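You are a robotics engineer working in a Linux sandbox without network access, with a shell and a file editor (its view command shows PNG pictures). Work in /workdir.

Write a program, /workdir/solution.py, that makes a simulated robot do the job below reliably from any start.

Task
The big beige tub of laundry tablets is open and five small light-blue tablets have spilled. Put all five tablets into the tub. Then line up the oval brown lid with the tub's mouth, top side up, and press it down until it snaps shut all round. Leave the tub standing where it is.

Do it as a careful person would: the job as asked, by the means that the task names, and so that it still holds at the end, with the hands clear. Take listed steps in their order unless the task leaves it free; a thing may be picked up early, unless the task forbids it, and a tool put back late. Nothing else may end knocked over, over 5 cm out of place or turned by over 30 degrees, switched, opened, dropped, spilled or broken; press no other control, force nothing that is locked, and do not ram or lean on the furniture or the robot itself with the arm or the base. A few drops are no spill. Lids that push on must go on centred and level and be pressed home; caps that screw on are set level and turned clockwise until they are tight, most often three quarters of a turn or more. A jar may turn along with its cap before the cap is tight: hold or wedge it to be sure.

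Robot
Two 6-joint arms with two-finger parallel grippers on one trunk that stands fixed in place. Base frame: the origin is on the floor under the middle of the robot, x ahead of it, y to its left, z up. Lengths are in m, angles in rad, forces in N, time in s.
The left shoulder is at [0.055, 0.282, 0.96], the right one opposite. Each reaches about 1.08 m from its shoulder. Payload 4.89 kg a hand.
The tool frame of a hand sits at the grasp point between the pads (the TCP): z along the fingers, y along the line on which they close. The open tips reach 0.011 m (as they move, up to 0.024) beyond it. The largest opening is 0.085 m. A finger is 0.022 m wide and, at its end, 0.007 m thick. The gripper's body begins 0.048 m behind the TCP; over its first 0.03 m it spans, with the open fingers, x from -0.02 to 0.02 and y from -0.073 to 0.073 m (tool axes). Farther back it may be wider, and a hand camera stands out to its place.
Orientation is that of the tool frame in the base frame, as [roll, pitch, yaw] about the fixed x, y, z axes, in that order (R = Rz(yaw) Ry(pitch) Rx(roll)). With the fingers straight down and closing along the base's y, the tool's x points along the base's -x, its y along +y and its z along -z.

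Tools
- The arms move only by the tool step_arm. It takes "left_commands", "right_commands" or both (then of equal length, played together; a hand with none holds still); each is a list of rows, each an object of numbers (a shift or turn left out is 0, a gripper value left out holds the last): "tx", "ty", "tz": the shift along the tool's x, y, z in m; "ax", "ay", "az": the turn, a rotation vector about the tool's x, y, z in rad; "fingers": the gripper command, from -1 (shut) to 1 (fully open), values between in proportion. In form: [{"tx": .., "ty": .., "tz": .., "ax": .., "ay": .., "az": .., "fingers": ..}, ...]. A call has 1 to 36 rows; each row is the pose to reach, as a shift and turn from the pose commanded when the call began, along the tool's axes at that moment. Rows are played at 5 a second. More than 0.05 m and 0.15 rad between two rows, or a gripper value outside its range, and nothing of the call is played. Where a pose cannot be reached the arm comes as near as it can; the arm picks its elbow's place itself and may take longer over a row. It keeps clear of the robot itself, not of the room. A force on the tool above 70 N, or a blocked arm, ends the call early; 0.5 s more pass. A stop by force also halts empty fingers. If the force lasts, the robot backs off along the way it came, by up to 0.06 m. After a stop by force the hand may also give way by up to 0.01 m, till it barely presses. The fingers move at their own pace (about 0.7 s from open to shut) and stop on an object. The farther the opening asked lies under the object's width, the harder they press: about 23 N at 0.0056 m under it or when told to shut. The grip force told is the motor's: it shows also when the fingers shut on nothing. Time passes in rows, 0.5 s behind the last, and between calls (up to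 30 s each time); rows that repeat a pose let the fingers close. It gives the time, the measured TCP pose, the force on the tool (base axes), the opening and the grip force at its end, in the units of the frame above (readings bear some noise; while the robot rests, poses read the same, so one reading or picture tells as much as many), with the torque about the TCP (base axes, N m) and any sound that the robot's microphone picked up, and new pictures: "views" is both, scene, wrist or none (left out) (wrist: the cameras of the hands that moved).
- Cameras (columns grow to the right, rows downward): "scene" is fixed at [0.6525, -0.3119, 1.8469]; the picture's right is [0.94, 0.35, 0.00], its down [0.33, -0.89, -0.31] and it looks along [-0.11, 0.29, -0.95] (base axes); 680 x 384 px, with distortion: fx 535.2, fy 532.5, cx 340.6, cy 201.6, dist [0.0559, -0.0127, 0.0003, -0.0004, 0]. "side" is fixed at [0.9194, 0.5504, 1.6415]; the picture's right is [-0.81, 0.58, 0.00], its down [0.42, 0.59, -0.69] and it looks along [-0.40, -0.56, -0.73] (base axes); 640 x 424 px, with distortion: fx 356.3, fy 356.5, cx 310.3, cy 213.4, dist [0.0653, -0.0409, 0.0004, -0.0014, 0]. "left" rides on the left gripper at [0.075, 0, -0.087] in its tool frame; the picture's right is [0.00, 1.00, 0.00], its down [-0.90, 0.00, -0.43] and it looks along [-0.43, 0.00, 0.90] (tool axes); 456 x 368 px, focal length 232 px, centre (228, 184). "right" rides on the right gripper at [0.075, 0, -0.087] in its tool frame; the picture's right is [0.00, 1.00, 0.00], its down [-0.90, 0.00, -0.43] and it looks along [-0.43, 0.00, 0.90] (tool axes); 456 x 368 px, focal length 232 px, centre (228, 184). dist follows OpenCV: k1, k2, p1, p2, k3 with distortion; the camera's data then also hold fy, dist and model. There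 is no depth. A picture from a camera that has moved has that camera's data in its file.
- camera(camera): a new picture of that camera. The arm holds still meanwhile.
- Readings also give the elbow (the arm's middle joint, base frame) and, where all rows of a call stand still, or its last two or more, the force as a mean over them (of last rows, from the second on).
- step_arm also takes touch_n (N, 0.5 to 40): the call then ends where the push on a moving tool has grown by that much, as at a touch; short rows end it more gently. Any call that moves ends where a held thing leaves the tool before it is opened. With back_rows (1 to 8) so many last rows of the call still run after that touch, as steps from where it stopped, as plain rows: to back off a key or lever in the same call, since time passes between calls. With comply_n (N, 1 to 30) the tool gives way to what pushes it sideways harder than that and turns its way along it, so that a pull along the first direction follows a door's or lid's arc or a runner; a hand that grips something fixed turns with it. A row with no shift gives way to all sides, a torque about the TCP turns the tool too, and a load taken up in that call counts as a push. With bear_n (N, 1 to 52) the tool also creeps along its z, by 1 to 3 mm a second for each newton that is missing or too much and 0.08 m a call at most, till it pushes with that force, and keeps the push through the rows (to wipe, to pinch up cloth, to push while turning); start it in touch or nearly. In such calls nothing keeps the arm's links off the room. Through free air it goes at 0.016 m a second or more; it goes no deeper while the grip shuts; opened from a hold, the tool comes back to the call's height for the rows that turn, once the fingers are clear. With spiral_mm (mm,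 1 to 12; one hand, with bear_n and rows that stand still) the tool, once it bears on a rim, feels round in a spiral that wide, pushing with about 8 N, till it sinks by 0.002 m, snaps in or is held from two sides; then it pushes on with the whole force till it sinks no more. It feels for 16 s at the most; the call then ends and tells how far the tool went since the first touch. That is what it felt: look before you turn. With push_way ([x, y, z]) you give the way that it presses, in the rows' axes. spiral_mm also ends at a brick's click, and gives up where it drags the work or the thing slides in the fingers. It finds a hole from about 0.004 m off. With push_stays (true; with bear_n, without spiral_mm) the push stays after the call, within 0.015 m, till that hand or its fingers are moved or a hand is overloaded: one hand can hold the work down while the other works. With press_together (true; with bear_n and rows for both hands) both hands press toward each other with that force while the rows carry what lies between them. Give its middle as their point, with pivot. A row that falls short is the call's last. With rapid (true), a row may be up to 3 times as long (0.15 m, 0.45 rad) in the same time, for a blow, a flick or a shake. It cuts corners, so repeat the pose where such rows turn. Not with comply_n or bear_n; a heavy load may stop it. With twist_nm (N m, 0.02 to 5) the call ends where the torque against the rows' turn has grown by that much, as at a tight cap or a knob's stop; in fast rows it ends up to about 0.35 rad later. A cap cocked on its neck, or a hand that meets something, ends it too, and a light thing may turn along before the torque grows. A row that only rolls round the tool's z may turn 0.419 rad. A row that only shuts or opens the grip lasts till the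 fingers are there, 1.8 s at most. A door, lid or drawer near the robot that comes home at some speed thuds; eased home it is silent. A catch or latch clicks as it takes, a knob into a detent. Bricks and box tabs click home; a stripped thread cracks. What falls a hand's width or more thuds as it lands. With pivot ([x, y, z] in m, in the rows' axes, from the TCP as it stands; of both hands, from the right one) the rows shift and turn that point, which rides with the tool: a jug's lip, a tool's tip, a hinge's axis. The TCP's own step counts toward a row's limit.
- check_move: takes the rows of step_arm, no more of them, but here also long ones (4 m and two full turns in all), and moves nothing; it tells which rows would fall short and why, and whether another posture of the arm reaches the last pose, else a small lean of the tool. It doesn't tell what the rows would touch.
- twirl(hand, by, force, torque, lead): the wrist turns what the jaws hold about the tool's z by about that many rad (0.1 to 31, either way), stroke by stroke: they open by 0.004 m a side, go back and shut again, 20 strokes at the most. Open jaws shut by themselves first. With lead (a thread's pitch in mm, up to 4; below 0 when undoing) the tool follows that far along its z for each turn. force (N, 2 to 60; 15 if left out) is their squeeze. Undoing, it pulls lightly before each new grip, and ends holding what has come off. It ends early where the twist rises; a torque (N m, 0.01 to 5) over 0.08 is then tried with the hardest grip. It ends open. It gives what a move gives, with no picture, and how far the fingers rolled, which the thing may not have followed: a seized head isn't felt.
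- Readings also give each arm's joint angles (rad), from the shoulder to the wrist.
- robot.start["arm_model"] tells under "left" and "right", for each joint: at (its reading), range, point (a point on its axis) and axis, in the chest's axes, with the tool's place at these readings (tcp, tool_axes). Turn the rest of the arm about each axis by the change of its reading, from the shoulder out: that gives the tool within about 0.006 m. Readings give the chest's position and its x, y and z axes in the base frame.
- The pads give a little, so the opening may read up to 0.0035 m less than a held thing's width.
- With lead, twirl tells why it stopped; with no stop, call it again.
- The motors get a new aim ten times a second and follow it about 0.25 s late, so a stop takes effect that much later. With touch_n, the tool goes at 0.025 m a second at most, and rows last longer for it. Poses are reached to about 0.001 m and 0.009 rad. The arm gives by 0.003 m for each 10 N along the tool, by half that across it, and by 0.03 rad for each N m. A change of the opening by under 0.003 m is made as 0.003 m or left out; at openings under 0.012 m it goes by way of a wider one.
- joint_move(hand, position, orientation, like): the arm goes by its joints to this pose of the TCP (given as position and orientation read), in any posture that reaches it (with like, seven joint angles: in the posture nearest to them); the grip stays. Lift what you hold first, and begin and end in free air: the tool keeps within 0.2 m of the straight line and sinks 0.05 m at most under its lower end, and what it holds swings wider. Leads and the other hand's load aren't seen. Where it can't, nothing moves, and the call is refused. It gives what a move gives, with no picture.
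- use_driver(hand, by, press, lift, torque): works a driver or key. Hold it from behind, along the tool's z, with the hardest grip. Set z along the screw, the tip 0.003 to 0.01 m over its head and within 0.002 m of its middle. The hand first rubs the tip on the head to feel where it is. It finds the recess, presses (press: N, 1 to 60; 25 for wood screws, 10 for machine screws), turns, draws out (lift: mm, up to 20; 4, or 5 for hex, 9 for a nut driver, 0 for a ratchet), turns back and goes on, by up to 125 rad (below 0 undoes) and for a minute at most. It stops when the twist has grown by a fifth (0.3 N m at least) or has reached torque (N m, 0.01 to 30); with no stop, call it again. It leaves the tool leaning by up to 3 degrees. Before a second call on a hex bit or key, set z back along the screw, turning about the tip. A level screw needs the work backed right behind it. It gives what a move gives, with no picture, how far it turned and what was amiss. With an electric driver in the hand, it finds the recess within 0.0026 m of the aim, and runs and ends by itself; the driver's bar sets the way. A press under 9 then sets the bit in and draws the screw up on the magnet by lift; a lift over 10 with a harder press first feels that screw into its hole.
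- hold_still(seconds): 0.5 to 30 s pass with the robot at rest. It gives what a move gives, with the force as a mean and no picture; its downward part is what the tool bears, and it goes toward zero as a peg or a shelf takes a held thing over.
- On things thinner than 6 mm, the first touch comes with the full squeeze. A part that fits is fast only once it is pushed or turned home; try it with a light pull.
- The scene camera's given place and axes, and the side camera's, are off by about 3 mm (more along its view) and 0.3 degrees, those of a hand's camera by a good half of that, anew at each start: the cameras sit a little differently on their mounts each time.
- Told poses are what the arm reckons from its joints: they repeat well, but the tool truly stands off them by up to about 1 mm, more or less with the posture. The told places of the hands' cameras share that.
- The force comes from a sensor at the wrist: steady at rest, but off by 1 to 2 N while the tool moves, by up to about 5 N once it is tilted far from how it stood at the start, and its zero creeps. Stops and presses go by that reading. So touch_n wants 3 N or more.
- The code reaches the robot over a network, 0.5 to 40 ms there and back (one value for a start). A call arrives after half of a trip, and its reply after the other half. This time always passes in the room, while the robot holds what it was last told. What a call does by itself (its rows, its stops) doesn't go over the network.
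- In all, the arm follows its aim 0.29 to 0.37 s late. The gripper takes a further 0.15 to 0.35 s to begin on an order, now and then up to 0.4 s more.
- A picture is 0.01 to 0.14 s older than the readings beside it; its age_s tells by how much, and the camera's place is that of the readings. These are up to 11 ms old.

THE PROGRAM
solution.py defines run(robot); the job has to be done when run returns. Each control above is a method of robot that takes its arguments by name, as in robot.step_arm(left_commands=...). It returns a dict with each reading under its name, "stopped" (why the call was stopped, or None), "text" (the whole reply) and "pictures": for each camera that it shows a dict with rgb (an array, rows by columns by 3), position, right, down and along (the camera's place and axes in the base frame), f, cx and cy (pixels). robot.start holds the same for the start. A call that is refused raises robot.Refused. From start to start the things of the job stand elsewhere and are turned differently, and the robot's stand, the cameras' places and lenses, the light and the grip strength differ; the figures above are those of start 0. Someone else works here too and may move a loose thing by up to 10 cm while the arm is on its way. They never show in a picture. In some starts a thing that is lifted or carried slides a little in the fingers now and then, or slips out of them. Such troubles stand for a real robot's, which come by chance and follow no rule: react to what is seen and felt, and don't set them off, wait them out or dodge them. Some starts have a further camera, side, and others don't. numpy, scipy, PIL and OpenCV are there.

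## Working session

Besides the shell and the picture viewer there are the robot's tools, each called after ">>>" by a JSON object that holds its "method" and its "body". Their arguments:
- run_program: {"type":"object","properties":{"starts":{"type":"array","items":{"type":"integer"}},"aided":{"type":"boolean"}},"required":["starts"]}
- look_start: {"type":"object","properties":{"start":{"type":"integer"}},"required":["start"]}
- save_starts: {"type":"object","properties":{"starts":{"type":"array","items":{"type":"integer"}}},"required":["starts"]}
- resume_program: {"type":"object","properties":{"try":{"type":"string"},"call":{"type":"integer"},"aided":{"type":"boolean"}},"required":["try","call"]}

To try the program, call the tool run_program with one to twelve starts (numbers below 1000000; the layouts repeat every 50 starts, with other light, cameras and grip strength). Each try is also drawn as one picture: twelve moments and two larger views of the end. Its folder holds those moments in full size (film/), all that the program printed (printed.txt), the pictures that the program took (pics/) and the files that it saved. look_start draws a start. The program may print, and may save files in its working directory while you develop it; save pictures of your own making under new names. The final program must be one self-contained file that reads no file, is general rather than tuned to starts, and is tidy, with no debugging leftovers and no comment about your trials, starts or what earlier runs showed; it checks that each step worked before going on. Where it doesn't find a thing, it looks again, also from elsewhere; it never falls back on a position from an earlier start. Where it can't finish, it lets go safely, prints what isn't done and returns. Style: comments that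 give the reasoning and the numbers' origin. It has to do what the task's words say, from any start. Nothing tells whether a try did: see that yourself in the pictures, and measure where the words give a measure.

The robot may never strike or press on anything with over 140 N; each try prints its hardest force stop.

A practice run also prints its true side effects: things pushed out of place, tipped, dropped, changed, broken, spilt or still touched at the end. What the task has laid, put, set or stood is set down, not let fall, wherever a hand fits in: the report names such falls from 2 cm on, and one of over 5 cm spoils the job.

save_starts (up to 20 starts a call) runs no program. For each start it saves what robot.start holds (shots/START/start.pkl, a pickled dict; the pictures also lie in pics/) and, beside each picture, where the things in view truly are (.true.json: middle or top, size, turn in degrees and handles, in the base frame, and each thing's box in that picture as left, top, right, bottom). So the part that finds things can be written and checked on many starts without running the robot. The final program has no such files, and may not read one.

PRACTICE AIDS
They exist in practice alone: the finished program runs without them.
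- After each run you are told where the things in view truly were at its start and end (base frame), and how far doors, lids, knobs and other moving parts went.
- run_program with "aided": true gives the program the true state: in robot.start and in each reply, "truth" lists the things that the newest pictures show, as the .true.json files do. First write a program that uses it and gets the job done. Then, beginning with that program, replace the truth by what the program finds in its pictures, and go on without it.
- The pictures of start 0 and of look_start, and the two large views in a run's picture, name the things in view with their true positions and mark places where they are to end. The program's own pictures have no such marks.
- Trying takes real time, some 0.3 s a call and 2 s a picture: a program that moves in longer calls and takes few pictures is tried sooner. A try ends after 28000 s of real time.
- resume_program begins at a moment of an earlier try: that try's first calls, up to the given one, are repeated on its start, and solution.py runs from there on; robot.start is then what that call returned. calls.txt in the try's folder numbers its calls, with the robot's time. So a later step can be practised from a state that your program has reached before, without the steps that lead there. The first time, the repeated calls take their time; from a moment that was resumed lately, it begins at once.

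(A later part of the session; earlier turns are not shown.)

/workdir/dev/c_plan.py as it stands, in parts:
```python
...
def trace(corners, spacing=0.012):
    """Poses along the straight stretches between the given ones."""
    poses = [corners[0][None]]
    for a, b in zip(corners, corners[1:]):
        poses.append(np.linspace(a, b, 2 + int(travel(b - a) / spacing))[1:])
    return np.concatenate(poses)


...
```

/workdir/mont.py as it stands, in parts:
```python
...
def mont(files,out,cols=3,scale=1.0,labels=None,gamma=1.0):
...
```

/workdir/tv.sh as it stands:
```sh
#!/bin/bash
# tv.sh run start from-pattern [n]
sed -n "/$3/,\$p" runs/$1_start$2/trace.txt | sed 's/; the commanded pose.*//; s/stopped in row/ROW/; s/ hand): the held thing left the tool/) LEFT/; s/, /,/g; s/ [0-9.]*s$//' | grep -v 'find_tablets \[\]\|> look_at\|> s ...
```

>>> {"method": "run_program", "body": {"starts": [0,3,31,37,11,12,23,43]}}

```text
start 0: the program ran to its end; ended at 257 s after 123 calls; force stops 0; side effects: none; picture: runs/020_start0/film.png
truly, at the start (base frame, m): laundry tablet middle [0.817, 0.263, 0.775], turned -114.0 degrees; laundry tablet tub middle [0.62, -0.024, 0.872], turned 91.0 degrees; laundry tablet middle [0.695, 0.197, 0.775], turned 148.0 degrees; laundry tablet middle [0.669, 0.276, 0.775], turned 91.0 degrees; laundry tablet middle [0.834, 0.05, 0.775], turned 40.0 degrees; laundry tablet middle [0.632, 0.156, 0.775], turned 103.0 degrees
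truly, at the end (base frame, m): laundry tablet tub middle [0.621, -0.023, 0.872], turned 91.0 degrees
truly, parts that move: contact plate of the iron dock slides from 0 (shut) to 4 (open) mm: -0 at the start, -0 to -0 on the way, -0 at the end; iron dial turns from 0 (shut) to 180 (open) degrees: 180 at the start, 180 to 180 on the way, 180 at the end; top desk drawer slides from 0 (shut) to 400 (open) mm: 0 at the start, 0 to 0 on the way, 0 at the end; relay flag of the iron dock slides from 0 (shut) to 3 (open) mm: -0 at the start, -0 to -0 on the way, -0 at the end; clothes peg jaw turns from 0 (shut) to 18 (open) degrees: -0 at the start, -0 to -0 on the way, -0 at the end; clothes peg jaw turns from 0 (shut) to 18 (open) degrees: -0 at the start, -0 to -0 on the way, -0 at the end; wide desk drawer slides from 0 (shut) to 400 (open) mm: 0 at the start, 0 to 0 on the way, 0 at the end; clothes peg jaw turns from 0 (shut) to 18 (open) degrees: -0 at the start, -0 to -0 on the way, -0 at the end
Trying again: the tablet slipped out of the fingers.

start 3: the program ran to its end; ended at 264 s after 128 calls; force stops 0; side effects: none; picture: runs/020_start3/film.png
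truly, at the start (base frame, m): laundry tablet middle [0.861, 0.111, 0.775], turned -145.0 degrees; laundry tablet tub middle [0.75, 0.01, 0.872], turned -90.0 degrees; laundry tablet middle [0.77, 0.233, 0.775], turned -25.0 degrees; laundry tablet middle [0.643, 0.059, 0.775], turned -180.0 degrees; laundry tablet middle [0.632, 0.255, 0.775], turned -120.0 degrees; laundry tablet middle [0.64, 0.153, 0.775], turned -87.0 degrees
truly, at the end (base frame, m): laundry tablet tub middle [0.75, 0.01, 0.872], turned -90.0 degrees
truly, parts that move: top desk drawer slides from 0 (shut) to 400 (open) mm: 0 at the start, 0 to 0 on the way, 0 at the end; contact plate of the iron dock slides from 0 (shut) to 4 (open) mm: -0 at the start, -0 to -0 on the way, -0 at the end; iron dial turns from 0 (shut) to 180 (open) degrees: 180 at the start, 180 to 180 on the way, 180 at the end; iron box lid turns from 0 (shut) to 110 (open) degrees: 100 at the start, 100 to 100 on the way, 100 at the end; iron box flap turns from 0 (shut) to 150 (open) degrees: 11.9 at the start, 11.9 to 11.9 on the way, 11.9 at the end; wide desk drawer slides from 0 (shut) to 400 (open) mm: 0 at the start, 0 to 0 on the way, 0 at the end; clothes peg jaw turns from 0 (shut) to 18 (open) degrees: -0 at the start, -0 to -0 on the way, -0 at the end; clothes peg jaw turns from 0 (shut) to 18 (open) degrees: -0 at the start, -0 to -0 on the way, -0 at the end
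Trying again: the tablet slipped out of the fingers.

start 31: the program ran to its end; ended at 280 s after 134 calls; force stops 0; side effects: none; picture: runs/020_start31/film.png
truly, at the start (base frame, m): laundry tablet middle [0.874, 0.045, 0.775], turned 128.0 degrees; laundry tablet tub middle [0.75, 0.028, 0.872], turned -87.0 degrees; laundry tablet middle [0.635, 0.172, 0.775], turned -44.0 degrees; laundry tablet middle [0.771, 0.204, 0.775], turned 82.0 degrees; laundry tablet middle [0.6, 0.278, 0.775], turned 172.0 degrees; laundry tablet middle [0.681, 0.237, 0.775], turned 55.0 degrees
truly, at the end (base frame, m): laundry tablet tub middle [0.745, 0.028, 0.872], turned -87.0 degrees
truly, parts that move: top desk drawer slides from 0 (shut) to 400 (open) mm: 0 at the start, 0 to 0 on the way, 0 at the end; iron dial turns from 0 (shut) to 180 (open) degrees: 180 at the start, 180 to 180 on the way, 180 at the end; iron box lid turns from 0 (shut) to 110 (open) degrees: 100 at the start, 100 to 100 on the way, 100 at the end; iron box flap turns from 0 (shut) to 150 (open) degrees: 11.9 at the start, 11.9 to 11.9 on the way, 11.9 at the end; clothes peg jaw turns from 0 (shut) to 18 (open) degrees: -0 at the start, -0 to -0 on the way, -0 at the end; clothes peg jaw turns from 0 (shut) to 18 (open) degrees: -0 at the start, -0 to -0 on the way, -0 at the end; wide desk drawer slides from 0 (shut) to 400 (open) mm: 0 at the start, 0 to 0 on the way, 0 at the end; contact plate of the iron dock slides from 0 (shut) to 4 (open) mm: -0 at the start, -0 to -0 on the way, -0 at the end
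Trying again: the fingers missed a tablet.
Trying again: the tablet slipped out of the fingers.

start 37: the program ran to its end; ended at 338 s after 177 calls; force stops 0; side effects: none; picture: runs/020_start37/film.png
truly, at the start (base frame, m): laundry tablet middle [0.882, -0.002, 0.775], turned -94.0 degrees; laundry tablet tub middle [0.733, 0.002, 0.872], turned 123.0 degrees; laundry tablet middle [0.761, 0.252, 0.775], turned 4.0 degrees; laundry tablet middle [0.589, 0.244, 0.775], turned 177.0 degrees; laundry tablet middle [0.706, 0.294, 0.775], turned -137.0 degrees; laundry tablet middle [0.65, 0.229, 0.775], turned 172.0 degrees
truly, at the end (base frame, m): laundry tablet tub middle [0.733, 0.003, 0.872], turned 123.0 degrees; laundry tablet middle [0.7, 0.045, 0.789], turned -25.0 degrees
truly, parts that move: top desk drawer slides from 0 (shut) to 400 (open) mm: 0 at the start, 0 to 0 on the way, 0 at the end; contact plate of the iron dock slides from 0 (shut) to 4 (open) mm: -0 at the start, -0 to -0 on the way, -0 at the end; iron dial turns from 0 (shut) to 180 (open) degrees: 180 at the start, 180 to 180 on the way, 180 at the end; iron box lid turns from 0 (shut) to 110 (open) degrees: 100 at the start, 100 to 100 on the way, 100 at the end; iron box flap turns from 0 (shut) to 150 (open) degrees: 11.9 at the start, 11.9 to 11.9 on the way, 11.9 at the end; wide desk drawer slides from 0 (shut) to 400 (open) mm: 0 at the start, 0 to 0 on the way, 0 at the end; clothes peg jaw turns from 0 (shut) to 18 (open) degrees: -0 at the start, -0 to -0 on the way, -0 at the end; clothes peg jaw turns from 0 (shut) to 18 (open) degrees: -0 at the start, -0 to -0 on the way, -0 at the end
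Trying again: the fingers missed a tablet.
Trying again: the tablet slipped out of the fingers.
Trying again: the lid slipped out of the fingers.
Not done: only 4 of 5 tablets are known to be in the tub.

start 11: the program ran to its end; ended at 276 s after 136 calls; force stops 0; side effects: none; picture: runs/020_start11/film.png
truly, at the start (base frame, m): laundry tablet middle [0.916, 0.228, 0.775], turned -19.0 degrees; laundry tablet tub middle [0.774, 0.027, 0.872], turned -164.0 degrees; laundry tablet middle [0.808, 0.261, 0.775], turned -86.0 degrees; laundry tablet middle [0.725, 0.296, 0.775], turned 22.0 degrees; laundry tablet middle [0.797, 0.169, 0.775], turned -80.0 degrees; laundry tablet middle [0.682, 0.226, 0.775], turned 103.0 degrees
truly, at the end (base frame, m): laundry tablet tub middle [0.774, 0.027, 0.872], turned -163.0 degrees
truly, parts that move: iron dial turns from 0 (shut) to 180 (open) degrees: 180 at the start, 180 to 180 on the way, 180 at the end; contact plate of the iron dock slides from 0 (shut) to 4 (open) mm: -0 at the start, -0 to -0 on the way, -0 at the end; top desk drawer slides from 0 (shut) to 400 (open) mm: 0 at the start, 0 to 0 on the way, 0 at the end; iron box lid turns from 0 (shut) to 110 (open) degrees: 100 at the start, 100 to 100 on the way, 100 at the end; iron box flap turns from 0 (shut) to 150 (open) degrees: 11.9 at the start, 11.9 to 11.9 on the way, 11.9 at the end; wide desk drawer slides from 0 (shut) to 400 (open) mm: 0 at the start, 0 to 0 on the way, 0 at the end; clothes peg jaw turns from 0 (shut) to 18 (open) degrees: -0 at the start, -0 to -0 on the way, -0 at the end; clothes peg jaw turns from 0 (shut) to 18 (open) degrees: -0 at the start, -0 to -0 on the way, -0 at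 the end

start 12: the program ran to its end; ended at 290 s after 134 calls; force stops 0; side effects: none; picture: runs/020_start12/film.png
truly, at the start (base frame, m): laundry tablet middle [0.701, 0.232, 0.775], turned -126.0 degrees; laundry tablet tub middle [0.735, 0.041, 0.872], turned 25.0 degrees; laundry tablet middle [0.655, 0.296, 0.775], turned 10.0 degrees; laundry tablet middle [0.878, 0.25, 0.775], turned 165.0 degrees; laundry tablet middle [0.774, 0.254, 0.775], turned -145.0 degrees; laundry tablet middle [0.917, 0.097, 0.775], turned 31.0 degrees
truly, at the end (base frame, m): laundry tablet middle [0.69, 0.013, 0.784], turned -84.0 degrees; laundry tablet tub middle [0.736, 0.04, 0.872], turned 25.0 degrees
truly, parts that move: top desk drawer slides from 0 (shut) to 400 (open) mm: 0 at the start, 0 to 0 on the way, 0 at the end; contact plate of the iron dock slides from 0 (shut) to 4 (open) mm: -0 at the start, -0 to -0 on the way, -0 at the end; iron dial turns from 0 (shut) to 180 (open) degrees: 180 at the start, 180 to 180 on the way, 180 at the end; wide desk drawer slides from 0 (shut) to 400 (open) mm: 0 at the start, 0 to 0 on the way, 0 at the end; iron box flap turns from 0 (shut) to 150 (open) degrees: 11.9 at the start, 11.9 to 11.9 on the way, 11.9 at the end; iron box lid turns from 0 (shut) to 110 (open) degrees: 100 at the start, 100 to 100 on the way, 100 at the end; clothes peg jaw turns from 0 (shut) to 18 (open) degrees: -0 at the start, -0 to -0 on the way, -0 at the end; clothes peg jaw turns from 0 (shut) to 18 (open) degrees: -0 at the start, -0 to -0 on the way, -0 at the end

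start 23: the program ran to its end; ended at 227 s after 111 calls; force stops 0; side effects: none; picture: runs/020_start23/film.png
truly, at the start (base frame, m): laundry tablet middle [0.661, 0.335, 0.775], turned 54.0 degrees; laundry tablet tub middle [0.8, 0.055, 0.872], turned 118.0 degrees; laundry tablet middle [0.788, 0.222, 0.775], turned -53.0 degrees; laundry tablet middle [0.843, 0.322, 0.775], turned -63.0 degrees; laundry tablet middle [0.585, 0.311, 0.775], turned 111.0 degrees; laundry tablet middle [0.603, 0.167, 0.775], turned 168.0 degrees
truly, at the end (base frame, m): laundry tablet tub middle [0.801, 0.054, 0.872], turned 117.0 degrees
truly, parts that move: top desk drawer slides from 0 (shut) to 400 (open) mm: 0 at the start, 0 to 0 on the way, 0 at the end; iron dial turns from 0 (shut) to 180 (open) degrees: 180 at the start, 180 to 180 on the way, 180 at the end; iron box lid turns from 0 (shut) to 110 (open) degrees: 100 at the start, 100 to 100 on the way, 100 at the end; iron box flap turns from 0 (shut) to 150 (open) degrees: 11.9 at the start, 11.9 to 11.9 on the way, 11.9 at the end; wide desk drawer slides from 0 (shut) to 400 (open) mm: 0 at the start, 0 to 0 on the way, 0 at the end; clothes peg jaw turns from 0 (shut) to 18 (open) degrees: -0 at the start, -0 to -0 on the way, -0 at the end; clothes peg jaw turns from 0 (shut) to 18 (open) degrees: -0 at the start, -0 to -0 on the way, -0 at the end; contact plate of the iron dock slides from 0 (shut) to 4 (open) mm: -0 at the start, -0 to -0 on the way, -0 at the end

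start 43: the program ran to its end; ended at 226 s after 107 calls; force stops 0; side effects: none; picture: runs/020_start43/film.png
truly, at the start (base frame, m): laundry tablet middle [0.913, 0.264, 0.775], turned -10.0 degrees; laundry tablet tub middle [0.814, 0.086, 0.872], turned 132.0 degrees; laundry tablet middle [0.923, 0.316, 0.775], turned 87.0 degrees; laundry tablet middle [0.678, 0.307, 0.775], turned 82.0 degrees; laundry tablet middle [0.804, 0.312, 0.775], turned -159.0 degrees; laundry tablet middle [0.739, 0.276, 0.775], turned 35.0 degrees
truly, at the end (base frame, m): laundry tablet middle [0.862, 0.028, 0.786], turned 41.0 degrees; laundry tablet tub middle [0.814, 0.085, 0.872], turned 132.0 degrees
truly, parts that move: top desk drawer slides from 0 (shut) to 400 (open) mm: 0 at the start, 0 to 0 on the way, 0 at the end; contact plate of the iron dock slides from 0 (shut) to 4 (open) mm: -0 at the start, -0 to -0 on the way, -0 at the end; iron dial turns from 0 (shut) to 180 (open) degrees: 180 at the start, 180 to 180 on the way, 180 at the end; iron box lid turns from 0 (shut) to 110 (open) degrees: 100 at the start, 100 to 100 on the way, 100 at the end; iron box flap turns from 0 (shut) to 150 (open) degrees: 11.9 at the start, 11.9 to 11.9 on the way, 11.9 at the end; wide desk drawer slides from 0 (shut) to 400 (open) mm: 0 at the start, 0 to 0 on the way, 0 at the end; clothes peg jaw turns from 0 (shut) to 18 (open) degrees: -0 at the start, -0 to -0 on the way, -0 at the end; clothes peg jaw turns from 0 (shut) to 18 (open) degrees: -0 at the start, -0 to -0 on the way, -0 at the end
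```

View /workdir/runs/020_start37/film.png

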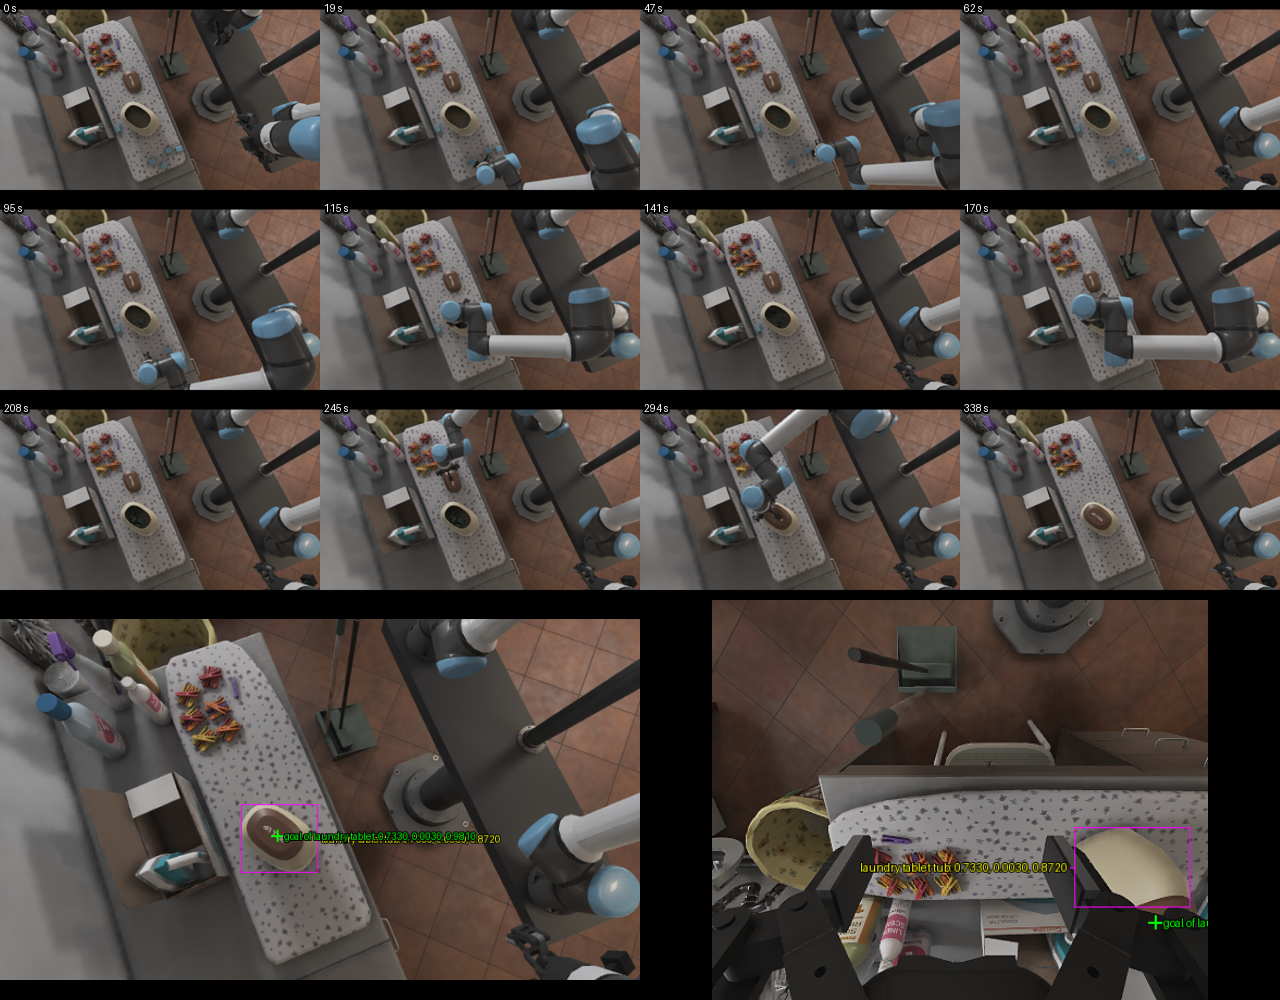

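```bash
cd /workdir; for s in 0 3 31 37 11 12 23 43; do echo == $s; grep -h 'heard\|LEFT\|left the tool\|recover' runs/020_start$s/trace.txt | sed 's/; the commanded pose.*//' | cut -c1-210; grep -c '> pinch_lid' runs/020_start$s/trace.txt; done
```

```text
== 0
  #16 t35 l n2 [0.6197, -0.0248, 0.9286] [1.0, 0.1, 0.1] F [-0.1, 0.3, -0.3] w 0.0405 0.0  heard: thud
  #27 t65 l n2 [0.6188, -0.025, 0.9283] [0.4, 0.2, 0.1] F [0.0, 0.1, -0.1] w 0.0405 0.0  heard: thud
  #38 t94 l n2 [0.6186, -0.0239, 0.9278] [0.1, -0.1, -0.1] F [-0.3, -0.1, 0.1] w 0.0405 0.1  heard: thud
  #49 t125 l n2 [0.6187, -0.0237, 0.9287] [0.1, -0.1, 0.1] F [0.2, -0.2, 0.1] w 0.0504 0.1  heard: thud
  #55 t139 l n8 [0.6293, 0.1554, 0.8367] [-77.7, -0.1, 0.1] F [-0.2, 0.1, -0.4] w 0.0 16.9 stopped in row 5 (left hand): the held thing left the tool
> recover the tablet slipped out of the fingers
  #71 t174 l n2 [0.6186, -0.0243, 0.9283] [0.5, 0.3, 0.2] F [0.1, 0.1, 0.0] w 0.0405 0.1  heard: thud
  #104 t226 r n2 [0.6197, -0.0266, 1.0214] [-89.0, 0.3, 0.0] F [-1.4, -2.7, 29.3] w 0.0 13.4  heard: snap
1
== 3
  #16 t34 l n2 [0.7484, 0.0099, 0.9278] [-0.4, 0.1, -0.2] F [0.1, -0.1, 0.9] w 0.04 0.1  heard: thud
  #23 t49 l n8 [0.77, 0.2337, 0.8441] [-26.3, -0.3, -0.1] F [0.0, -0.3, 0.1] w 0.0 26.2 stopped in row 5 (left hand): the held thing left the tool
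> recover the tablet slipped out of the fingers
  #40 t86 l n2 [0.7492, 0.0106, 0.9283] [-0.1, -0.3, -0.1] F [0.4, -0.3, 0.2] w 0.04 0.0  heard: thud
  #51 t118 l n2 [0.7483, 0.0096, 0.9282] [-0.2, -0.3, -0.0] F [0.5, 0.4, 0.4] w 0.04 0.0  heard: thud
  #62 t149 l n2 [0.7533, 0.0107, 0.9279] [-180.1, 0.2, 0.1] F [-0.1, 0.2, 0.8] w 0.04 0.0  heard: thud
  #74 t182 l n2 [0.7483, 0.0094, 0.9289] [-0.2, 0.0, 0.0] F [0.3, -0.4, 0.8] w 0.04 0.1  heard: thud
  #109 t233 r n2 [0.7487, 0.0079, 1.0211] [-90.7, 0.6, 0.1] F [-2.5, -0.5, 27.6] w 0.0 23.4  heard: snap
1
== 31
  #16 t33 l n2 [0.7483, 0.0298, 0.9287] [3.5, -0.2, 0.3] F [0.2, 0.0, 0.3] w 0.04 0.1  heard: thud
  #27 t61 l n2 [0.7489, 0.0292, 0.9287] [3.5, -0.1, -0.3] F [0.4, -0.5, 0.1] w 0.04 0.1  heard: thud
  #38 t90 l n2 [0.7483, 0.028, 0.9282] [3.8, 0.1, 0.0] F [0.2, 0.1, 1.2] w 0.04 0.2  heard: thud
> recover the fingers missed a tablet
  #58 t130 l n8 [0.8497, 0.2433, 0.8499] [84.1, -0.0, 0.0] F [0.1, -0.3, -0.3] w 0.0 24.4 stopped in row 6 (left hand): the held thing left the tool
> recover the tablet slipped out of the fingers
  #74 t165 l n2 [0.7485, 0.0286, 0.9281] [3.5, -0.1, 0.3] F [0.2, -0.1, 0.1] w 0.04 0.0  heard: thud
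  #119 t255 r n2 [0.7432, 0.0265, 1.0219] [-87.7, 0.2, 0.1] F [-0.9, -0.9, 21.3] w 0.0 23.4  heard: snap
1
== 37
  #16 t35 l n2 [0.7342, 0.0022, 0.9283] [32.5, -0.1, -0.1] F [0.1, 0.1, 0.2] w 0.0504 0.1  heard: thud
> recover the fingers missed a tablet
  #39 t88 l n2 [0.7341, 0.0012, 0.9286] [33.6, -0.1, 0.2] F [-0.1, 0.3, -0.1] w 0.0404 0.0  heard: thud
  #50 t115 l n2 [0.7342, 0.0017, 0.9282] [32.9, 0.1, -0.0] F [0.1, 0.1, 0.3] w 0.04 0.1  heard: thud
  #58 t135 l n18 [0.7374, 0.0122, 1.0456] [33.8, -0.3, -0.6] F [0.2, 0.3, 0.1] w 0.0 18.7 stopped in row 17 (left hand): the held thing left the tool
> recover the tablet slipped out of the fingers
  #120 t257 r n6 [0.7647, -0.0514, 1.0062] [-57.8, -0.7, 1.5] F [-1.2, 0.8, 0.4] w 0.052 2.0 stopped in row 4 (right hand): the held thing left the tool
> recover the lid slipped out of the fingers
  #158 t307 r n2 [0.7316, 0.0008, 1.0217] [-57.9, 0.7, 0.1] F [-2.7, -2.0, 29.0] w 0.0 14.0  heard: snap
2
== 11
  #16 t35 l n2 [0.7748, 0.0258, 0.9278] [-73.8, -0.2, -0.2] F [-0.5, 0.0, 0.3] w 0.04 0.0  heard: thud
  #49 t119 l n2 [0.7746, 0.0258, 0.9279] [-73.6, -0.1, 0.1] F [-0.2, 0.1, 0.3] w 0.04 0.1  heard: thud
  #60 t146 l n2 [0.7742, 0.0257, 0.9271] [-73.5, 0.2, 0.1] F [0.0, 0.3, 0.7] w 0.04 0.0  heard: thud
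  #119 t244 l n2 [0.7724, 0.0254, 1.0222] [-162.8, 0.5, -0.2] F [-0.4, 2.2, 29.5] w 0.0 32.3  heard: snap
2
== 12
  #18 t38 l n2 [0.7353, 0.0407, 0.9287] [-64.0, -0.1, -0.0] F [0.1, 0.1, 0.1] w 0.04 0.1  heard: thud
  #29 t66 l n2 [0.7348, 0.041, 0.9279] [-64.7, -0.1, -0.0] F [0.1, -0.3, -0.2] w 0.04 0.2  heard: thud
  #40 t98 l n2 [0.7356, 0.0402, 0.9282] [-64.0, -0.1, -0.3] F [0.1, -0.1, 0.1] w 0.04 0.1  heard: thud
  #51 t127 l n2 [0.7357, 0.0412, 0.9274] [-64.7, -0.0, -0.0] F [0.0, -0.1, 0.1] w 0.04 0.1  heard: thud
  #116 t259 l n2 [0.7341, 0.0386, 1.0221] [25.0, 0.2, -0.2] F [-1.6, 0.7, 29.9] w 0.0 28.3  heard: snap
2
== 23
  #16 t34 l n2 [0.799, 0.0575, 0.9283] [-151.9, -0.3, 0.1] F [-0.4, 0.6, 0.2] w 0.04 0.0  heard: thud
  #27 t60 l n2 [0.7993, 0.0572, 0.9278] [-152.1, 0.2, 0.1] F [-0.1, 0.4, 0.0] w 0.04 0.0  heard: thud
  #38 t90 l n2 [0.7995, 0.0578, 0.9278] [-152.0, -0.1, 0.2] F [-0.4, 0.5, -0.2] w 0.04 0.2  heard: thud
  #49 t119 l n2 [0.8003, 0.0548, 0.9285] [27.8, 0.3, 0.1] F [0.5, 0.4, 0.8] w 0.04 0.1  heard: thud
  #60 t148 l n2 [0.7999, 0.0547, 0.9285] [28.1, 0.3, 0.2] F [0.1, 0.1, 0.8] w 0.04 0.1  heard: thud
  #94 t198 l n2 [0.8015, 0.0552, 1.0234] [117.3, 0.7, -0.1] F [0.5, 1.2, 29.7] w 0.0 28.1  heard: snap
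1
== 43
  #18 t39 l n2 [0.8132, 0.0844, 0.9284] [42.2, -0.2, 0.4] F [0.6, 0.5, 0.4] w 0.0501 0.1  heard: thud
  #28 t68 l n2 [0.8128, 0.0847, 0.928] [42.4, -0.3, -0.2] F [0.4, 0.0, 0.7] w 0.04 0.1  heard: thud
  #39 t94 l n2 [0.8132, 0.085, 0.9278] [42.1, 0.1, -0.2] F [0.4, -0.2, 0.3] w 0.04 0.1  heard: thud
  #50 t121 l n2 [0.8126, 0.0838, 0.9286] [42.3, 0.1, -0.1] F [0.1, 0.0, 0.3] w 0.04 0.2  heard: thud
  #61 t151 l n2 [0.8131, 0.0845, 0.9286] [42.1, 0.0, -0.4] F [0.2, 0.1, 0.7] w 0.04 0.2  heard: thud
  #94 t202 l n2 [0.8139, 0.0831, 1.0229] [132.2, 0.7, -0.1] F [0.9, 0.5, 15.0] w 0.0 21.0  heard: snap
1
```

```bash
cd /workdir && ./tv.sh 020 31 '#38 ' 75 200
```

```text
  #38 t90 l n2 [0.7483,0.028,0.9282] [3.8,0.1,0.0] F [0.2,0.1,1.2] w 0.04 0.2  heard: thud
  #39 t93 l n7 [0.7483,0.0287,1.0388] [3.8,0.1,0.0] F [0.2,-0.1,-0.3] w 0.04 0.1 
> take_tablet
    tablet_grasp G(left m0.021 [0.769,0.205,0.792,-1.676,-0.0,-0.0] o0.052 w0.028)
  #40 t94 l n2 [0.7483,0.0287,1.0387] [3.8,0.1,0.0] F [0.2,0.0,-0.3] w 0.0518 0.0 
  #41 t99 l n20 [0.7688,0.2055,0.8623] [-96.3,-0.1,0.1] F [-0.2,0.0,0.3] w 0.0518 0.0 
  #42 pic left
    find_tablets [T([0.773,0.206] y82 h18 s0.78)]
    tablet_grasp G(left m0.023 [0.773,0.206,0.792,-1.71,-0.0,-0.0] o0.052 w0.028)
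  #43 t103 l n7 [0.7738,0.2057,0.793] [-97.8,-0.2,0.1] F [0.2,0.4,0.5] w 0.0518 0.1 
  #44 t105 l n2 [0.7738,0.2057,0.7931] [-97.8,-0.2,0.1] F [0.2,0.4,0.4] w 0.0 27.3 
  #45 t107 l n2 [0.7738,0.2057,0.7931] [-97.8,-0.2,0.1] F [0.1,0.1,0.4] w 0.0518 0.0 
> recover the fingers missed a tablet
  #46 t108 l n6 [0.7736,0.2057,0.8489] [-97.8,-0.2,0.1] F [0.4,-0.3,-0.2] w 0.0518 0.1 
> survey
  #47 t112 l n16 [0.3998,0.402,1.2183] [-0.2,0.2,-0.3] F [0.3,-0.2,-0.2] w 0.0518 0.1 
  #48 t114 l n2 [0.3999,0.402,1.2183] [-0.2,0.2,-0.3] F [0.4,-0.2,-0.2] w 0.085 0.1 
  #49 pic scene
  #50 pic right
  #51 pic left
  #52 pic side
    find_tablets [T([0.874,0.046] y128 h18 s0.85),T([0.849,0.248] y84 h18 s0.77)]
    find_tablets [T([0.85,0.247] y76 h18 s0.54)]
    find_tablets [T([0.853,0.243] y86 h18 s0.68),T([0.876,0.042] y126 h18 s0.66)]
    find_lid O([0.699,-0.201,0.766] y90.0 s0.80 t0.0)
    fit_mouth O([0.7498,0.026,0.9781] y92.7 s0.86 t0.0)
    fit_mouth O([0.7498,0.0261,0.9782] y92.7 s0.87 t0.0)
    find_tub O([0.7498,0.0261,0.9782] y92.7 s0.87 t0.0)
> take_tablet
    tablet_grasp G(left m0.018 [0.849,0.248,0.792,1.466,0.0,0.0] o0.052 w0.028)
  #53 t119 l n2 [0.3999,0.402,1.2183] [-0.2,0.2,-0.3] F [0.6,-0.3,0.1] w 0.0518 0.2 
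  #54 t122 l n16 [0.8488,0.2497,0.8623] [84.1,-0.1,0.0] F [0.3,0.2,0.0] w 0.0518 0.0 
  #55 pic left
    find_tablets [T([0.85,0.244] y84 h18 s0.83)]
    tablet_grasp G(left m0.023 [0.85,0.244,0.792,1.466,0.0,0.0] o0.052 w0.028)
  #56 t127 l n7 [0.8505,0.2437,0.7925] [84.1,-0.0,0.0] F [0.3,-0.1,0.5] w 0.0518 0.0 
  #57 t128 l n2 [0.8505,0.2437,0.7925] [84.1,-0.0,0.0] F [-0.1,-0.1,0.4] w 0.0281 32.3 
  #58 t130 l n8 [0.8497,0.2433,0.8499] [84.1,-0.0,0.0] F [0.1,-0.3,-0.3] w 0.0 24.4 ROW 6 (left) LEFT
> recover the tablet slipped out of the fingers
> survey
  #59 t134 l n17 [0.4001,0.3995,1.2196] [0.0,0.1,-0.2] F [0.2,-0.2,0.2] w 0.0 24.3 
  #60 t136 l n2 [0.4002,0.3996,1.2195] [0.0,0.0,-0.2] F [0.1,0.0,-0.1] w 0.0853 0.1 
  #61 pic scene
  #62 pic right
  #63 pic left
  #64 pic side
    find_tablets [T([0.873,0.046] y128 h18 s0.86),T([0.848,0.248] y90 h18 s0.75)]
    find_tablets [T([0.848,0.247] y90 h18 s0.54)]
    find_tablets [T([0.876,0.042] y20 h38 s0.75),T([0.851,0.243] y86 h18 s0.67)]
    find_lid O([0.699,-0.201,0.766] y90.0 s0.80 t0.0)
    fit_mouth O([0.7498,0.0261,0.9781] y92.7 s0.86 t0.0)
    fit_mouth O([0.7498,0.0261,0.9782] y92.8 s0.86 t0.0)
    find_tub O([0.7498,0.0261,0.9782] y92.8 s0.86 t0.0)
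> take_tablet
    tablet_grasp G(left m0.018 [0.848,0.248,0.792,1.571,0.0,0.0] o0.052 w0.028)
  #65 t141 l n2 [0.4003,0.3996,1.2195] [0.0,0.0,-0.2] F [0.2,-0.1,-0.2] w 0.0526 0.0 
  #66 t144 l n16 [0.8475,0.2498,0.8625] [90.0,-0.2,0.0] F [0.0,0.3,0.6] w 0.0526 0.1 
  #67 pic left
    find_tablets [T([0.848,0.244] y88 h18 s0.84)]
    tablet_grasp G(left m0.023 [0.848,0.244,0.792,1.536,0.0,0.0] o0.052 w0.028)
  #68 t149 l n7 [0.8486,0.2437,0.7925] [88.1,0.2,-0.1] F [0.3,0.1,0.1] w 0.0526 0.1 
  #69 t150 l n2 [0.8486,0.2437,0.7927] [88.1,0.2,-0.1] F [0.2,0.2,0.0] w 0.0281 32.6 
  #70 t153 l n8 [0.8481,0.2429,0.8686] [88.1,-0.1,0.5] F [0.0,-0.2,-0.6] w 0.0281 32.3 
> put_in_tub
  #71 t158 l n22 [0.7469,0.03,1.0389] [3.5,0.2,-0.3] F [0.2,0.5,-0.1] w 0.0281 33.0 
  #72 pic left
    fit_mouth O([0.7481,0.0287,0.9784] y93.4 s0.85 t0.0)
  #73 t164 l n11 [0.7485,0.0287,0.9281] [3.5,-0.3,-0.1] F [0.2,-0.3,0.0] w 0.0281 32.9 
  #74 t165 l n2 [0.7485,0.0286,0.9281] [3.5,-0.1,0.3] F [0.2,-0.1,0.1] w 0.04 0.0  heard: thud
  #75 t167 l n7 [0.7476,0.0288,1.0388] [3.5,-0.2,-0.2] F [0.1,-0.2,-0.1] w 0.04 0.0 
> take_tablet
    tablet_grasp G(left m-0.004 [0.87,0.045,0.796,-2.47,0.007,-0.152] o0.062 w0.038)
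  #76 t170 l n2 [0.7477,0.0288,1.0387] [3.5,-0.2,-0.2] F [0.1,0.0,-0.3] w 0.0619 0.1 
  #77 t178 l n36 [0.8705,0.0555,0.877] [-142.2,1.1,-7.7] F [0.2,-0.3,1.0] w 0.0619 0.0 
  #78 t179 l n2 [0.8694,0.0557,0.8652] [-141.4,0.3,-9.1] F [0.2,0.0,1.4] w 0.0619 0.0 
```

```bash
cd /workdir && ./tv.sh 020 37 '> close_tub' 75 170
```

```text
> close_tub
> carry_lid
  #101 t226 r n10 [0.4009,-0.3619,1.2199] [-0.0,-0.1,0.1] F [-0.1,0.4,-0.3] w 0.0852 0.1 
    lid_carry [right,1,O([0.7341,0.0025,0.9783] y123.1 s0.63 t0.0),1]
> measure_mouth right
  #102 t229 r n14 [0.7492,-0.0214,1.056] [-56.8,-0.0,0.2] F [-0.8,-0.3,-0.2] w 0.0852 0.0 
  #103 pic right
    fit_mouth O([0.7315,0.0004,0.978] y121.7 s0.54 t0.0)
    fit_mouth O([0.7316,0.0011,0.9752] y122.0 s0.90 t0.0)
> measure_lid right
  #104 t233 r n13 [0.7034,-0.2815,0.8525] [-89.7,0.1,-0.1] F [-0.8,0.7,0.0] w 0.0852 0.1 
  #105 pic right
    find_lid O([0.697,-0.251,0.766] y90.0 s0.84 t0.0)
    fit_lid O([0.6979,-0.2506,0.7622] y89.8 s0.82 t0.0)
> pinch_lid
  #106 t234 r n4 [0.6969,-0.3179,0.8076] [-90.1,0.1,-0.1] F [-1.2,0.1,-0.1] w 0.0852 0.1 
  #107 t236 r n4 [0.6979,-0.3182,0.7805] [-90.1,0.1,-0.1] F [-0.8,0.2,0.6] w 0.0852 0.1 
  #108 t238 r n4 [0.6977,-0.3102,0.7798] [-90.6,-0.4,0.1] F [-1.0,-0.1,0.1] w 0.0852 0.1 
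  #109 t239 r n2 [0.6977,-0.3101,0.7802] [-90.6,-0.3,0.1] F [-2.4,0.1,3.9] w 0.082 18.8 
  #110 t241 r n2 [0.6976,-0.3101,0.7792] [-90.6,-0.4,0.1] F [-1.0,-0.2,-0.1] w 0.0852 0.1 
  #111 t242 r n3 [0.6982,-0.3094,0.7803] [-90.1,0.1,-0.0] F [-1.2,-0.1,-0.3] w 0.0852 0.1 
  #112 t243 r n2 [0.6974,-0.3079,0.7804] [-90.1,0.1,-0.0] F [-0.9,0.2,-0.1] w 0.0852 0.2 
  #113 t244 r n2 [0.6986,-0.3086,0.7792] [-90.1,0.1,-0.0] F [-0.7,0.2,0.2] w 0.0852 0.1 
  #114 t245 r n2 [0.6971,-0.3087,0.7805] [-90.1,0.1,-0.0] F [-0.3,0.3,-0.4] w 0.0852 0.0 
  #115 t246 r n2 [0.6971,-0.3086,0.7809] [-90.1,0.1,-0.0] F [-0.4,0.6,-0.6] w 0.0832 18.6 
  #116 t248 r n2 [0.6971,-0.3086,0.7809] [-90.1,0.1,-0.0] F [-0.4,0.7,-0.5] w 0.0828 23.6 
  #117 t250 r n6 [0.6971,-0.3089,0.8046] [-90.6,-0.3,0.1] F [-1.1,0.3,-0.7] w 0.0828 23.1 
> lay_lid
  #118 t255 r n21 [0.7619,-0.0485,1.0159] [-57.8,0.3,0.1] F [-0.8,0.1,-0.5] w 0.08 23.2 
  #119 pic right
    follow_print O([0.728,0.0043,0.9948] y-58.2 s0.96 t2.4)
  #120 t257 r n6 [0.7647,-0.0514,1.0062] [-57.8,-0.7,1.5] F [-1.2,0.8,0.4] w 0.052 2.0 ROW 4 (right) LEFT
> recover the lid slipped out of the fingers
  #121 t259 r n6 [0.7649,-0.0524,1.062] [-57.9,-0.7,1.5] F [-0.6,0.4,-0.6] w 0.0 15.5 
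> survey
  #122 t262 r n14 [0.4007,-0.3605,1.2203] [-0.0,0.1,0.2] F [-0.7,0.6,0.0] w 0.0 16.0 
  #123 t264 r n2 [0.4005,-0.3604,1.2205] [0.0,0.0,-0.0] F [-0.7,0.7,-0.3] w 0.0852 0.0 
  #124 pic scene
  #125 pic right
  #126 pic left
  #127 pic side
    find_lid None
    find_lid O([0.7266,0.0171,0.978] y126.0 s0.65 t0.0)
> lid_lies_true
  #128 t270 r n15 [0.748,-0.0254,1.0524] [-57.9,-0.3,-0.2] F [-0.8,0.3,-0.3] w 0.0852 0.1 
  #129 pic right
    follow_print O([0.7194,0.0189,0.9742] y123.1 s1.00 t0.6)
> lift_and_lay
> pinch_lid
  #130 t271 r n4 [0.7568,-0.0379,1.0199] [-56.9,0.2,0.1] F [-0.8,0.2,0.3] w 0.0852 0.0 
  #131 t273 r n4 [0.7565,-0.0376,0.9918] [-56.9,0.2,0.1] F [-0.7,0.6,-0.1] w 0.0852 0.1 
  #132 t275 r n4 [0.752,-0.0303,0.9918] [-56.9,0.2,0.1] F [-0.6,0.3,-0.8] w 0.0852 0.0 
  #133 t276 r n2 [0.7522,-0.031,0.992] [-56.9,-0.3,-0.2] F [-0.6,0.3,-0.1] w 0.0852 0.0 
  #134 t278 r n2 [0.7522,-0.0309,0.9924] [-56.9,-0.3,-0.2] F [-0.8,0.6,0.1] w 0.082 18.3 
  #135 t279 r n2 [0.7522,-0.0309,0.9924] [-56.9,-0.3,-0.2] F [-0.7,0.4,-0.1] w 0.0852 0.2 
  #136 t280 r n2 [0.7506,-0.0291,0.9924] [-56.9,-0.3,-0.2] F [-0.1,0.2,-0.1] w 0.0852 0.1 
  #137 t281 r n2 [0.7508,-0.0305,0.9916] [-56.9,0.4,0.1] F [-0.7,0.6,-0.1] w 0.0852 0.0 
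  #138 t282 r n2 [0.7513,-0.0295,0.9921] [-56.9,-0.1,0.3] F [-0.6,0.1,-0.2] w 0.0852 0.1 
  #139 t284 r n2 [0.7513,-0.0295,0.9925] [-56.9,-0.1,0.3] F [-0.6,0.5,0.1] w 0.0836 19.1 
  #140 t285 r n2 [0.7512,-0.0295,0.9925] [-56.9,-0.1,0.3] F [-0.4,0.4,0.1] w 0.0836 23.6 
  #141 t286 r n3 [0.7511,-0.0295,1.0035] [-56.9,-0.3,-0.2] F [-1.3,0.7,-0.2] w 0.0836 23.5 
> lay_lid
  #142 pic right
    follow_print O([0.7185,0.0194,0.9845] y-57.4 s0.96 t1.5)
  #143 t289 r n7 [0.7642,-0.0484,0.9995] [-57.3,-0.8,1.1] F [-0.8,0.5,-0.4] w 0.0836 23.7 
  #144 pic right
    follow_print O([0.7314,0.0012,0.982] y-57.8 s0.96 t0.6)
  #145 t290 r n3 [0.7641,-0.0482,0.9954] [-57.8,-0.5,0.5] F [-0.3,0.3,-0.1] w 0.0836 23.2 
  #146 t291 r n2 [0.7642,-0.0485,0.9943] [-57.3,-0.4,0.9] F [0.3,1.1,0.1] w 0.0836 23.8 
  #147 t292 r n2 [0.764,-0.0485,0.9953] [-57.4,-0.5,0.4] F [-0.1,0.9,-0.1] w 0.0836 23.9 
  #148 t294 r n2 [0.764,-0.0485,0.9953] [-57.4,-0.5,0.4] F [-0.7,0.4,0.2] w 0.0852 0.2 
  #149 t296 r n7 [0.7688,-0.0558,1.0202] [-57.8,-0.9,0.6] F [-0.2,0.5,-0.3] w 0.0852 0.0 
> lid_lies_true
  #150 t298 r n4 [0.7478,-0.0252,1.0523] [-57.9,0.1,0.3] F [-0.5,0.1,0.0] w 0.0852 0.0 
  #151 pic right
```

```bash
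cd /workdir && ./tv.sh 020 31 '#78 ' 26 200; ./tv.sh 020 31 '> press_lid' 36 200
```

```text
  #78 t179 l n2 [0.8694,0.0557,0.8652] [-141.4,0.3,-9.1] F [0.2,0.0,1.4] w 0.0619 0.0 
  #79 pic left
    find_tablets [T([0.877,0.045] y130 h18 s0.74)]
    tablet_grasp G(left m0.002 [0.874,0.043,0.793,-2.642,0.035,0.066] o0.062 w0.038)
  #80 t185 l n13 [0.8714,0.0389,0.8634] [-151.2,2.3,4.0] F [-0.4,-0.3,0.0] w 0.0619 0.0 
  #81 t188 l n7 [0.8745,0.0431,0.793] [-151.6,2.0,3.9] F [0.1,-0.4,0.5] w 0.0619 0.0 
  #82 t191 l n2 [0.8744,0.0426,0.7934] [-151.6,2.0,3.9] F [-0.2,0.0,0.4] w 0.0385 33.0 
  #83 t193 l n8 [0.8715,0.0389,0.8691] [-151.1,1.7,3.5] F [-0.3,0.1,-0.5] w 0.0385 32.9 
> put_in_tub
  #84 t198 l n21 [0.7478,0.0283,1.0378] [-176.8,0.0,-0.1] F [0.1,0.3,0.2] w 0.0385 32.8 
  #85 pic left
    fit_mouth O([0.7484,0.0261,0.9785] y92.2 s0.76 t0.0)
  #86 t203 l n10 [0.7487,0.0265,0.9382] [-177.8,0.2,0.3] F [0.2,0.2,0.5] w 0.0385 32.8 
  #87 t204 l n2 [0.7486,0.0265,0.9383] [-177.8,0.2,0.3] F [0.1,0.0,1.1] w 0.0504 0.1 
  #88 t206 l n7 [0.7483,0.0265,1.0384] [-177.8,0.1,-0.2] F [-0.2,-0.2,0.3] w 0.0504 0.0 
> survey
  #89 t212 l n26 [0.3995,0.398,1.2217] [0.4,-0.2,-0.1] F [0.2,0.0,0.3] w 0.0504 0.0 
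  #90 t214 l n2 [0.3995,0.398,1.2218] [0.4,-0.2,-0.1] F [0.3,-0.2,0.4] w 0.0853 0.1 
  #91 pic scene
  #92 pic right
  #93 pic left
  #94 pic side
    find_lid O([0.699,-0.201,0.766] y90.0 s0.80 t0.0)
    fit_mouth O([0.7445,0.0261,0.9781] y92.1 s0.88 t0.0)
    fit_mouth O([0.7445,0.0261,0.9782] y92.1 s0.88 t0.0)
    find_tub O([0.7445,0.0261,0.9782] y92.1 s0.88 t0.0)
> press_lid
  #114 t249 r n2 [0.7447,-0.0039,1.0559] [-87.7,0.1,-0.3] F [0.2,-0.4,-0.1] w 0.0 23.7 
  #115 t250 r n4 [0.7436,0.027,1.0361] [-87.7,-0.3,0.2] F [0.2,-0.1,0.5] w 0.0 22.9 
  #116 t252 r n4 [0.7437,0.0267,1.0235] [-87.8,-0.2,0.2] F [-0.1,-0.3,1.5] w 0.0 22.6 
  #117 t253 r n2 [0.7437,0.0267,1.0233] [-87.7,-0.1,0.2] F [-0.3,-0.4,8.9] w 0.0 22.9 
  #118 t254 r n2 [0.7437,0.0267,1.0231] [-87.7,0.1,0.2] F [-0.6,-0.7,15.9] w 0.0 23.2 
  #119 t255 r n2 [0.7432,0.0265,1.0219] [-87.7,0.2,0.1] F [-0.9,-0.9,21.3] w 0.0 23.4  heard: snap
  #120 t257 r n10 [0.7435,0.0271,1.051] [-87.7,-0.3,0.3] F [0.4,-0.4,-0.5] w 0.0 23.6 
  #121 t259 r n4 [0.742,0.0626,1.0363] [-87.8,0.1,0.1] F [0.3,-0.5,-0.1] w 0.0 24.0 
  #122 t260 r n4 [0.7427,0.0624,1.022] [-87.8,0.1,0.1] F [0.1,-0.8,0.9] w 0.0 24.2 
  #123 t261 r n2 [0.7426,0.0625,1.0219] [-87.8,0.4,0.1] F [0.2,-0.3,6.8] w 0.0 22.7 
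  #124 t262 r n2 [0.7425,0.0625,1.0219] [-87.8,0.6,0.1] F [-0.1,-0.4,13.5] w 0.0 22.8 
  #125 t263 r n2 [0.7425,0.0627,1.0218] [-87.8,0.6,-0.1] F [-0.2,-0.3,21.1] w 0.0 22.8 
  #126 t266 r n10 [0.7423,0.0625,1.0514] [-87.8,0.1,-0.2] F [0.2,-0.2,-0.4] w 0.0 23.9 
  #127 t268 r n6 [0.745,-0.0085,1.0354] [-87.8,0.1,-0.2] F [0.0,0.0,0.1] w 0.0 24.0 
  #128 t269 r n4 [0.7451,-0.0085,1.0222] [-87.8,0.1,-0.2] F [0.0,-0.4,0.7] w 0.0 23.1 
  #129 t270 r n2 [0.7451,-0.0085,1.0221] [-87.8,0.2,-0.1] F [-0.6,-0.7,7.3] w 0.0 22.9 
  #130 t271 r n2 [0.7451,-0.0086,1.022] [-87.8,0.4,-0.1] F [-1.2,-1.3,14.4] w 0.0 23.0 
  #131 t272 r n2 [0.7452,-0.0086,1.022] [-87.8,0.5,-0.1] F [-1.9,-1.6,21.5] w 0.0 23.2 
  #132 t275 r n10 [0.745,-0.0084,1.0507] [-87.8,0.1,-0.2] F [0.2,-0.3,-0.3] w 0.0 23.6 
  #133 t278 r n15 [0.3998,-0.3602,1.219] [-0.0,0.2,0.2] F [-0.1,-0.2,0.1] w 0.0 23.4 
  #134 t280 r n2 [0.3999,-0.3602,1.2189] [0.1,0.2,0.1] F [-0.1,-0.1,0.1] w 0.0853 0.1 
end
```

```bash
cd /workdir && cat mont.py && cat > t_in.py <<'EOF'
import cv2,sys,re,numpy as np
from mont import mont
ims=[]
for s in (37,0,3,31,11,12,23,43):
    t=open(f'runs/020_start{s}/trace.txt').read(); t=t[t.index('> measure_mouth'):]
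    n,h=re.search(r'#(\d+) pic (\w+)',t).groups()
    im=cv2.imread(f'runs/020_start{s}/pics/{int(n):03d}_{h}.png')[20:280,110:350]
    ims.append(cv2.resize((255*(im/255.)**0.6).astype(np.uint8),None,fx=1.3,fy=1.3))
mont(ims,'v/in.png',4,1)
EOF
python t_in.py
```

```text
import cv2,numpy as np,sys
def mont(files,out,cols=3,scale=1.0,labels=None,gamma=1.0):
    ims=[]
    for i,f in enumerate(files):
        im=cv2.imread(f) if isinstance(f,str) else f
        if gamma!=1: im=(255*(im/255.)**gamma).astype(np.uint8)
        im=cv2.resize(im,None,fx=scale,fy=scale,interpolation=cv2.INTER_CUBIC if scale>1 else cv2.INTER_AREA)
        if labels: cv2.putText(im,str(labels[i]),(4,16),0,0.55,(0,255,255),1)
        ims.append(im)
    h=max(i.shape[0] for i in ims);w=max(i.shape[1] for i in ims)
    rows=(len(ims)+cols-1)//cols
    M=np.zeros((rows*h,cols*w,3),np.uint8)
    for i,im in enumerate(ims): M[i//cols*h:i//cols*h+im.shape[0],i%cols*w:i%cols*w+im.shape[1]]=im
    cv2.imwrite(out,M)[ WARN:0@0.008] global loadsave.cpp:275 findDecoder imread_('runs/020_start37/pics/103_right.png'): can't open/read file: check file path/integrity
Traceback (most recent call last):
  File "/workdir/t_in.py", line 7, in <module>
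    im=cv2.imread(f'runs/020_start{s}/pics/{int(n):03d}_{h}.png')[20:280,110:350]
       ~~~~~~~~~~~~~~~~~~~~~~~~~~~~~~~~~~~~~~~~~~~~~~~~~~~~~~~~~~^^^^^^^^^^^^^^^^
TypeError: 'NoneType' object is not subscriptable
```

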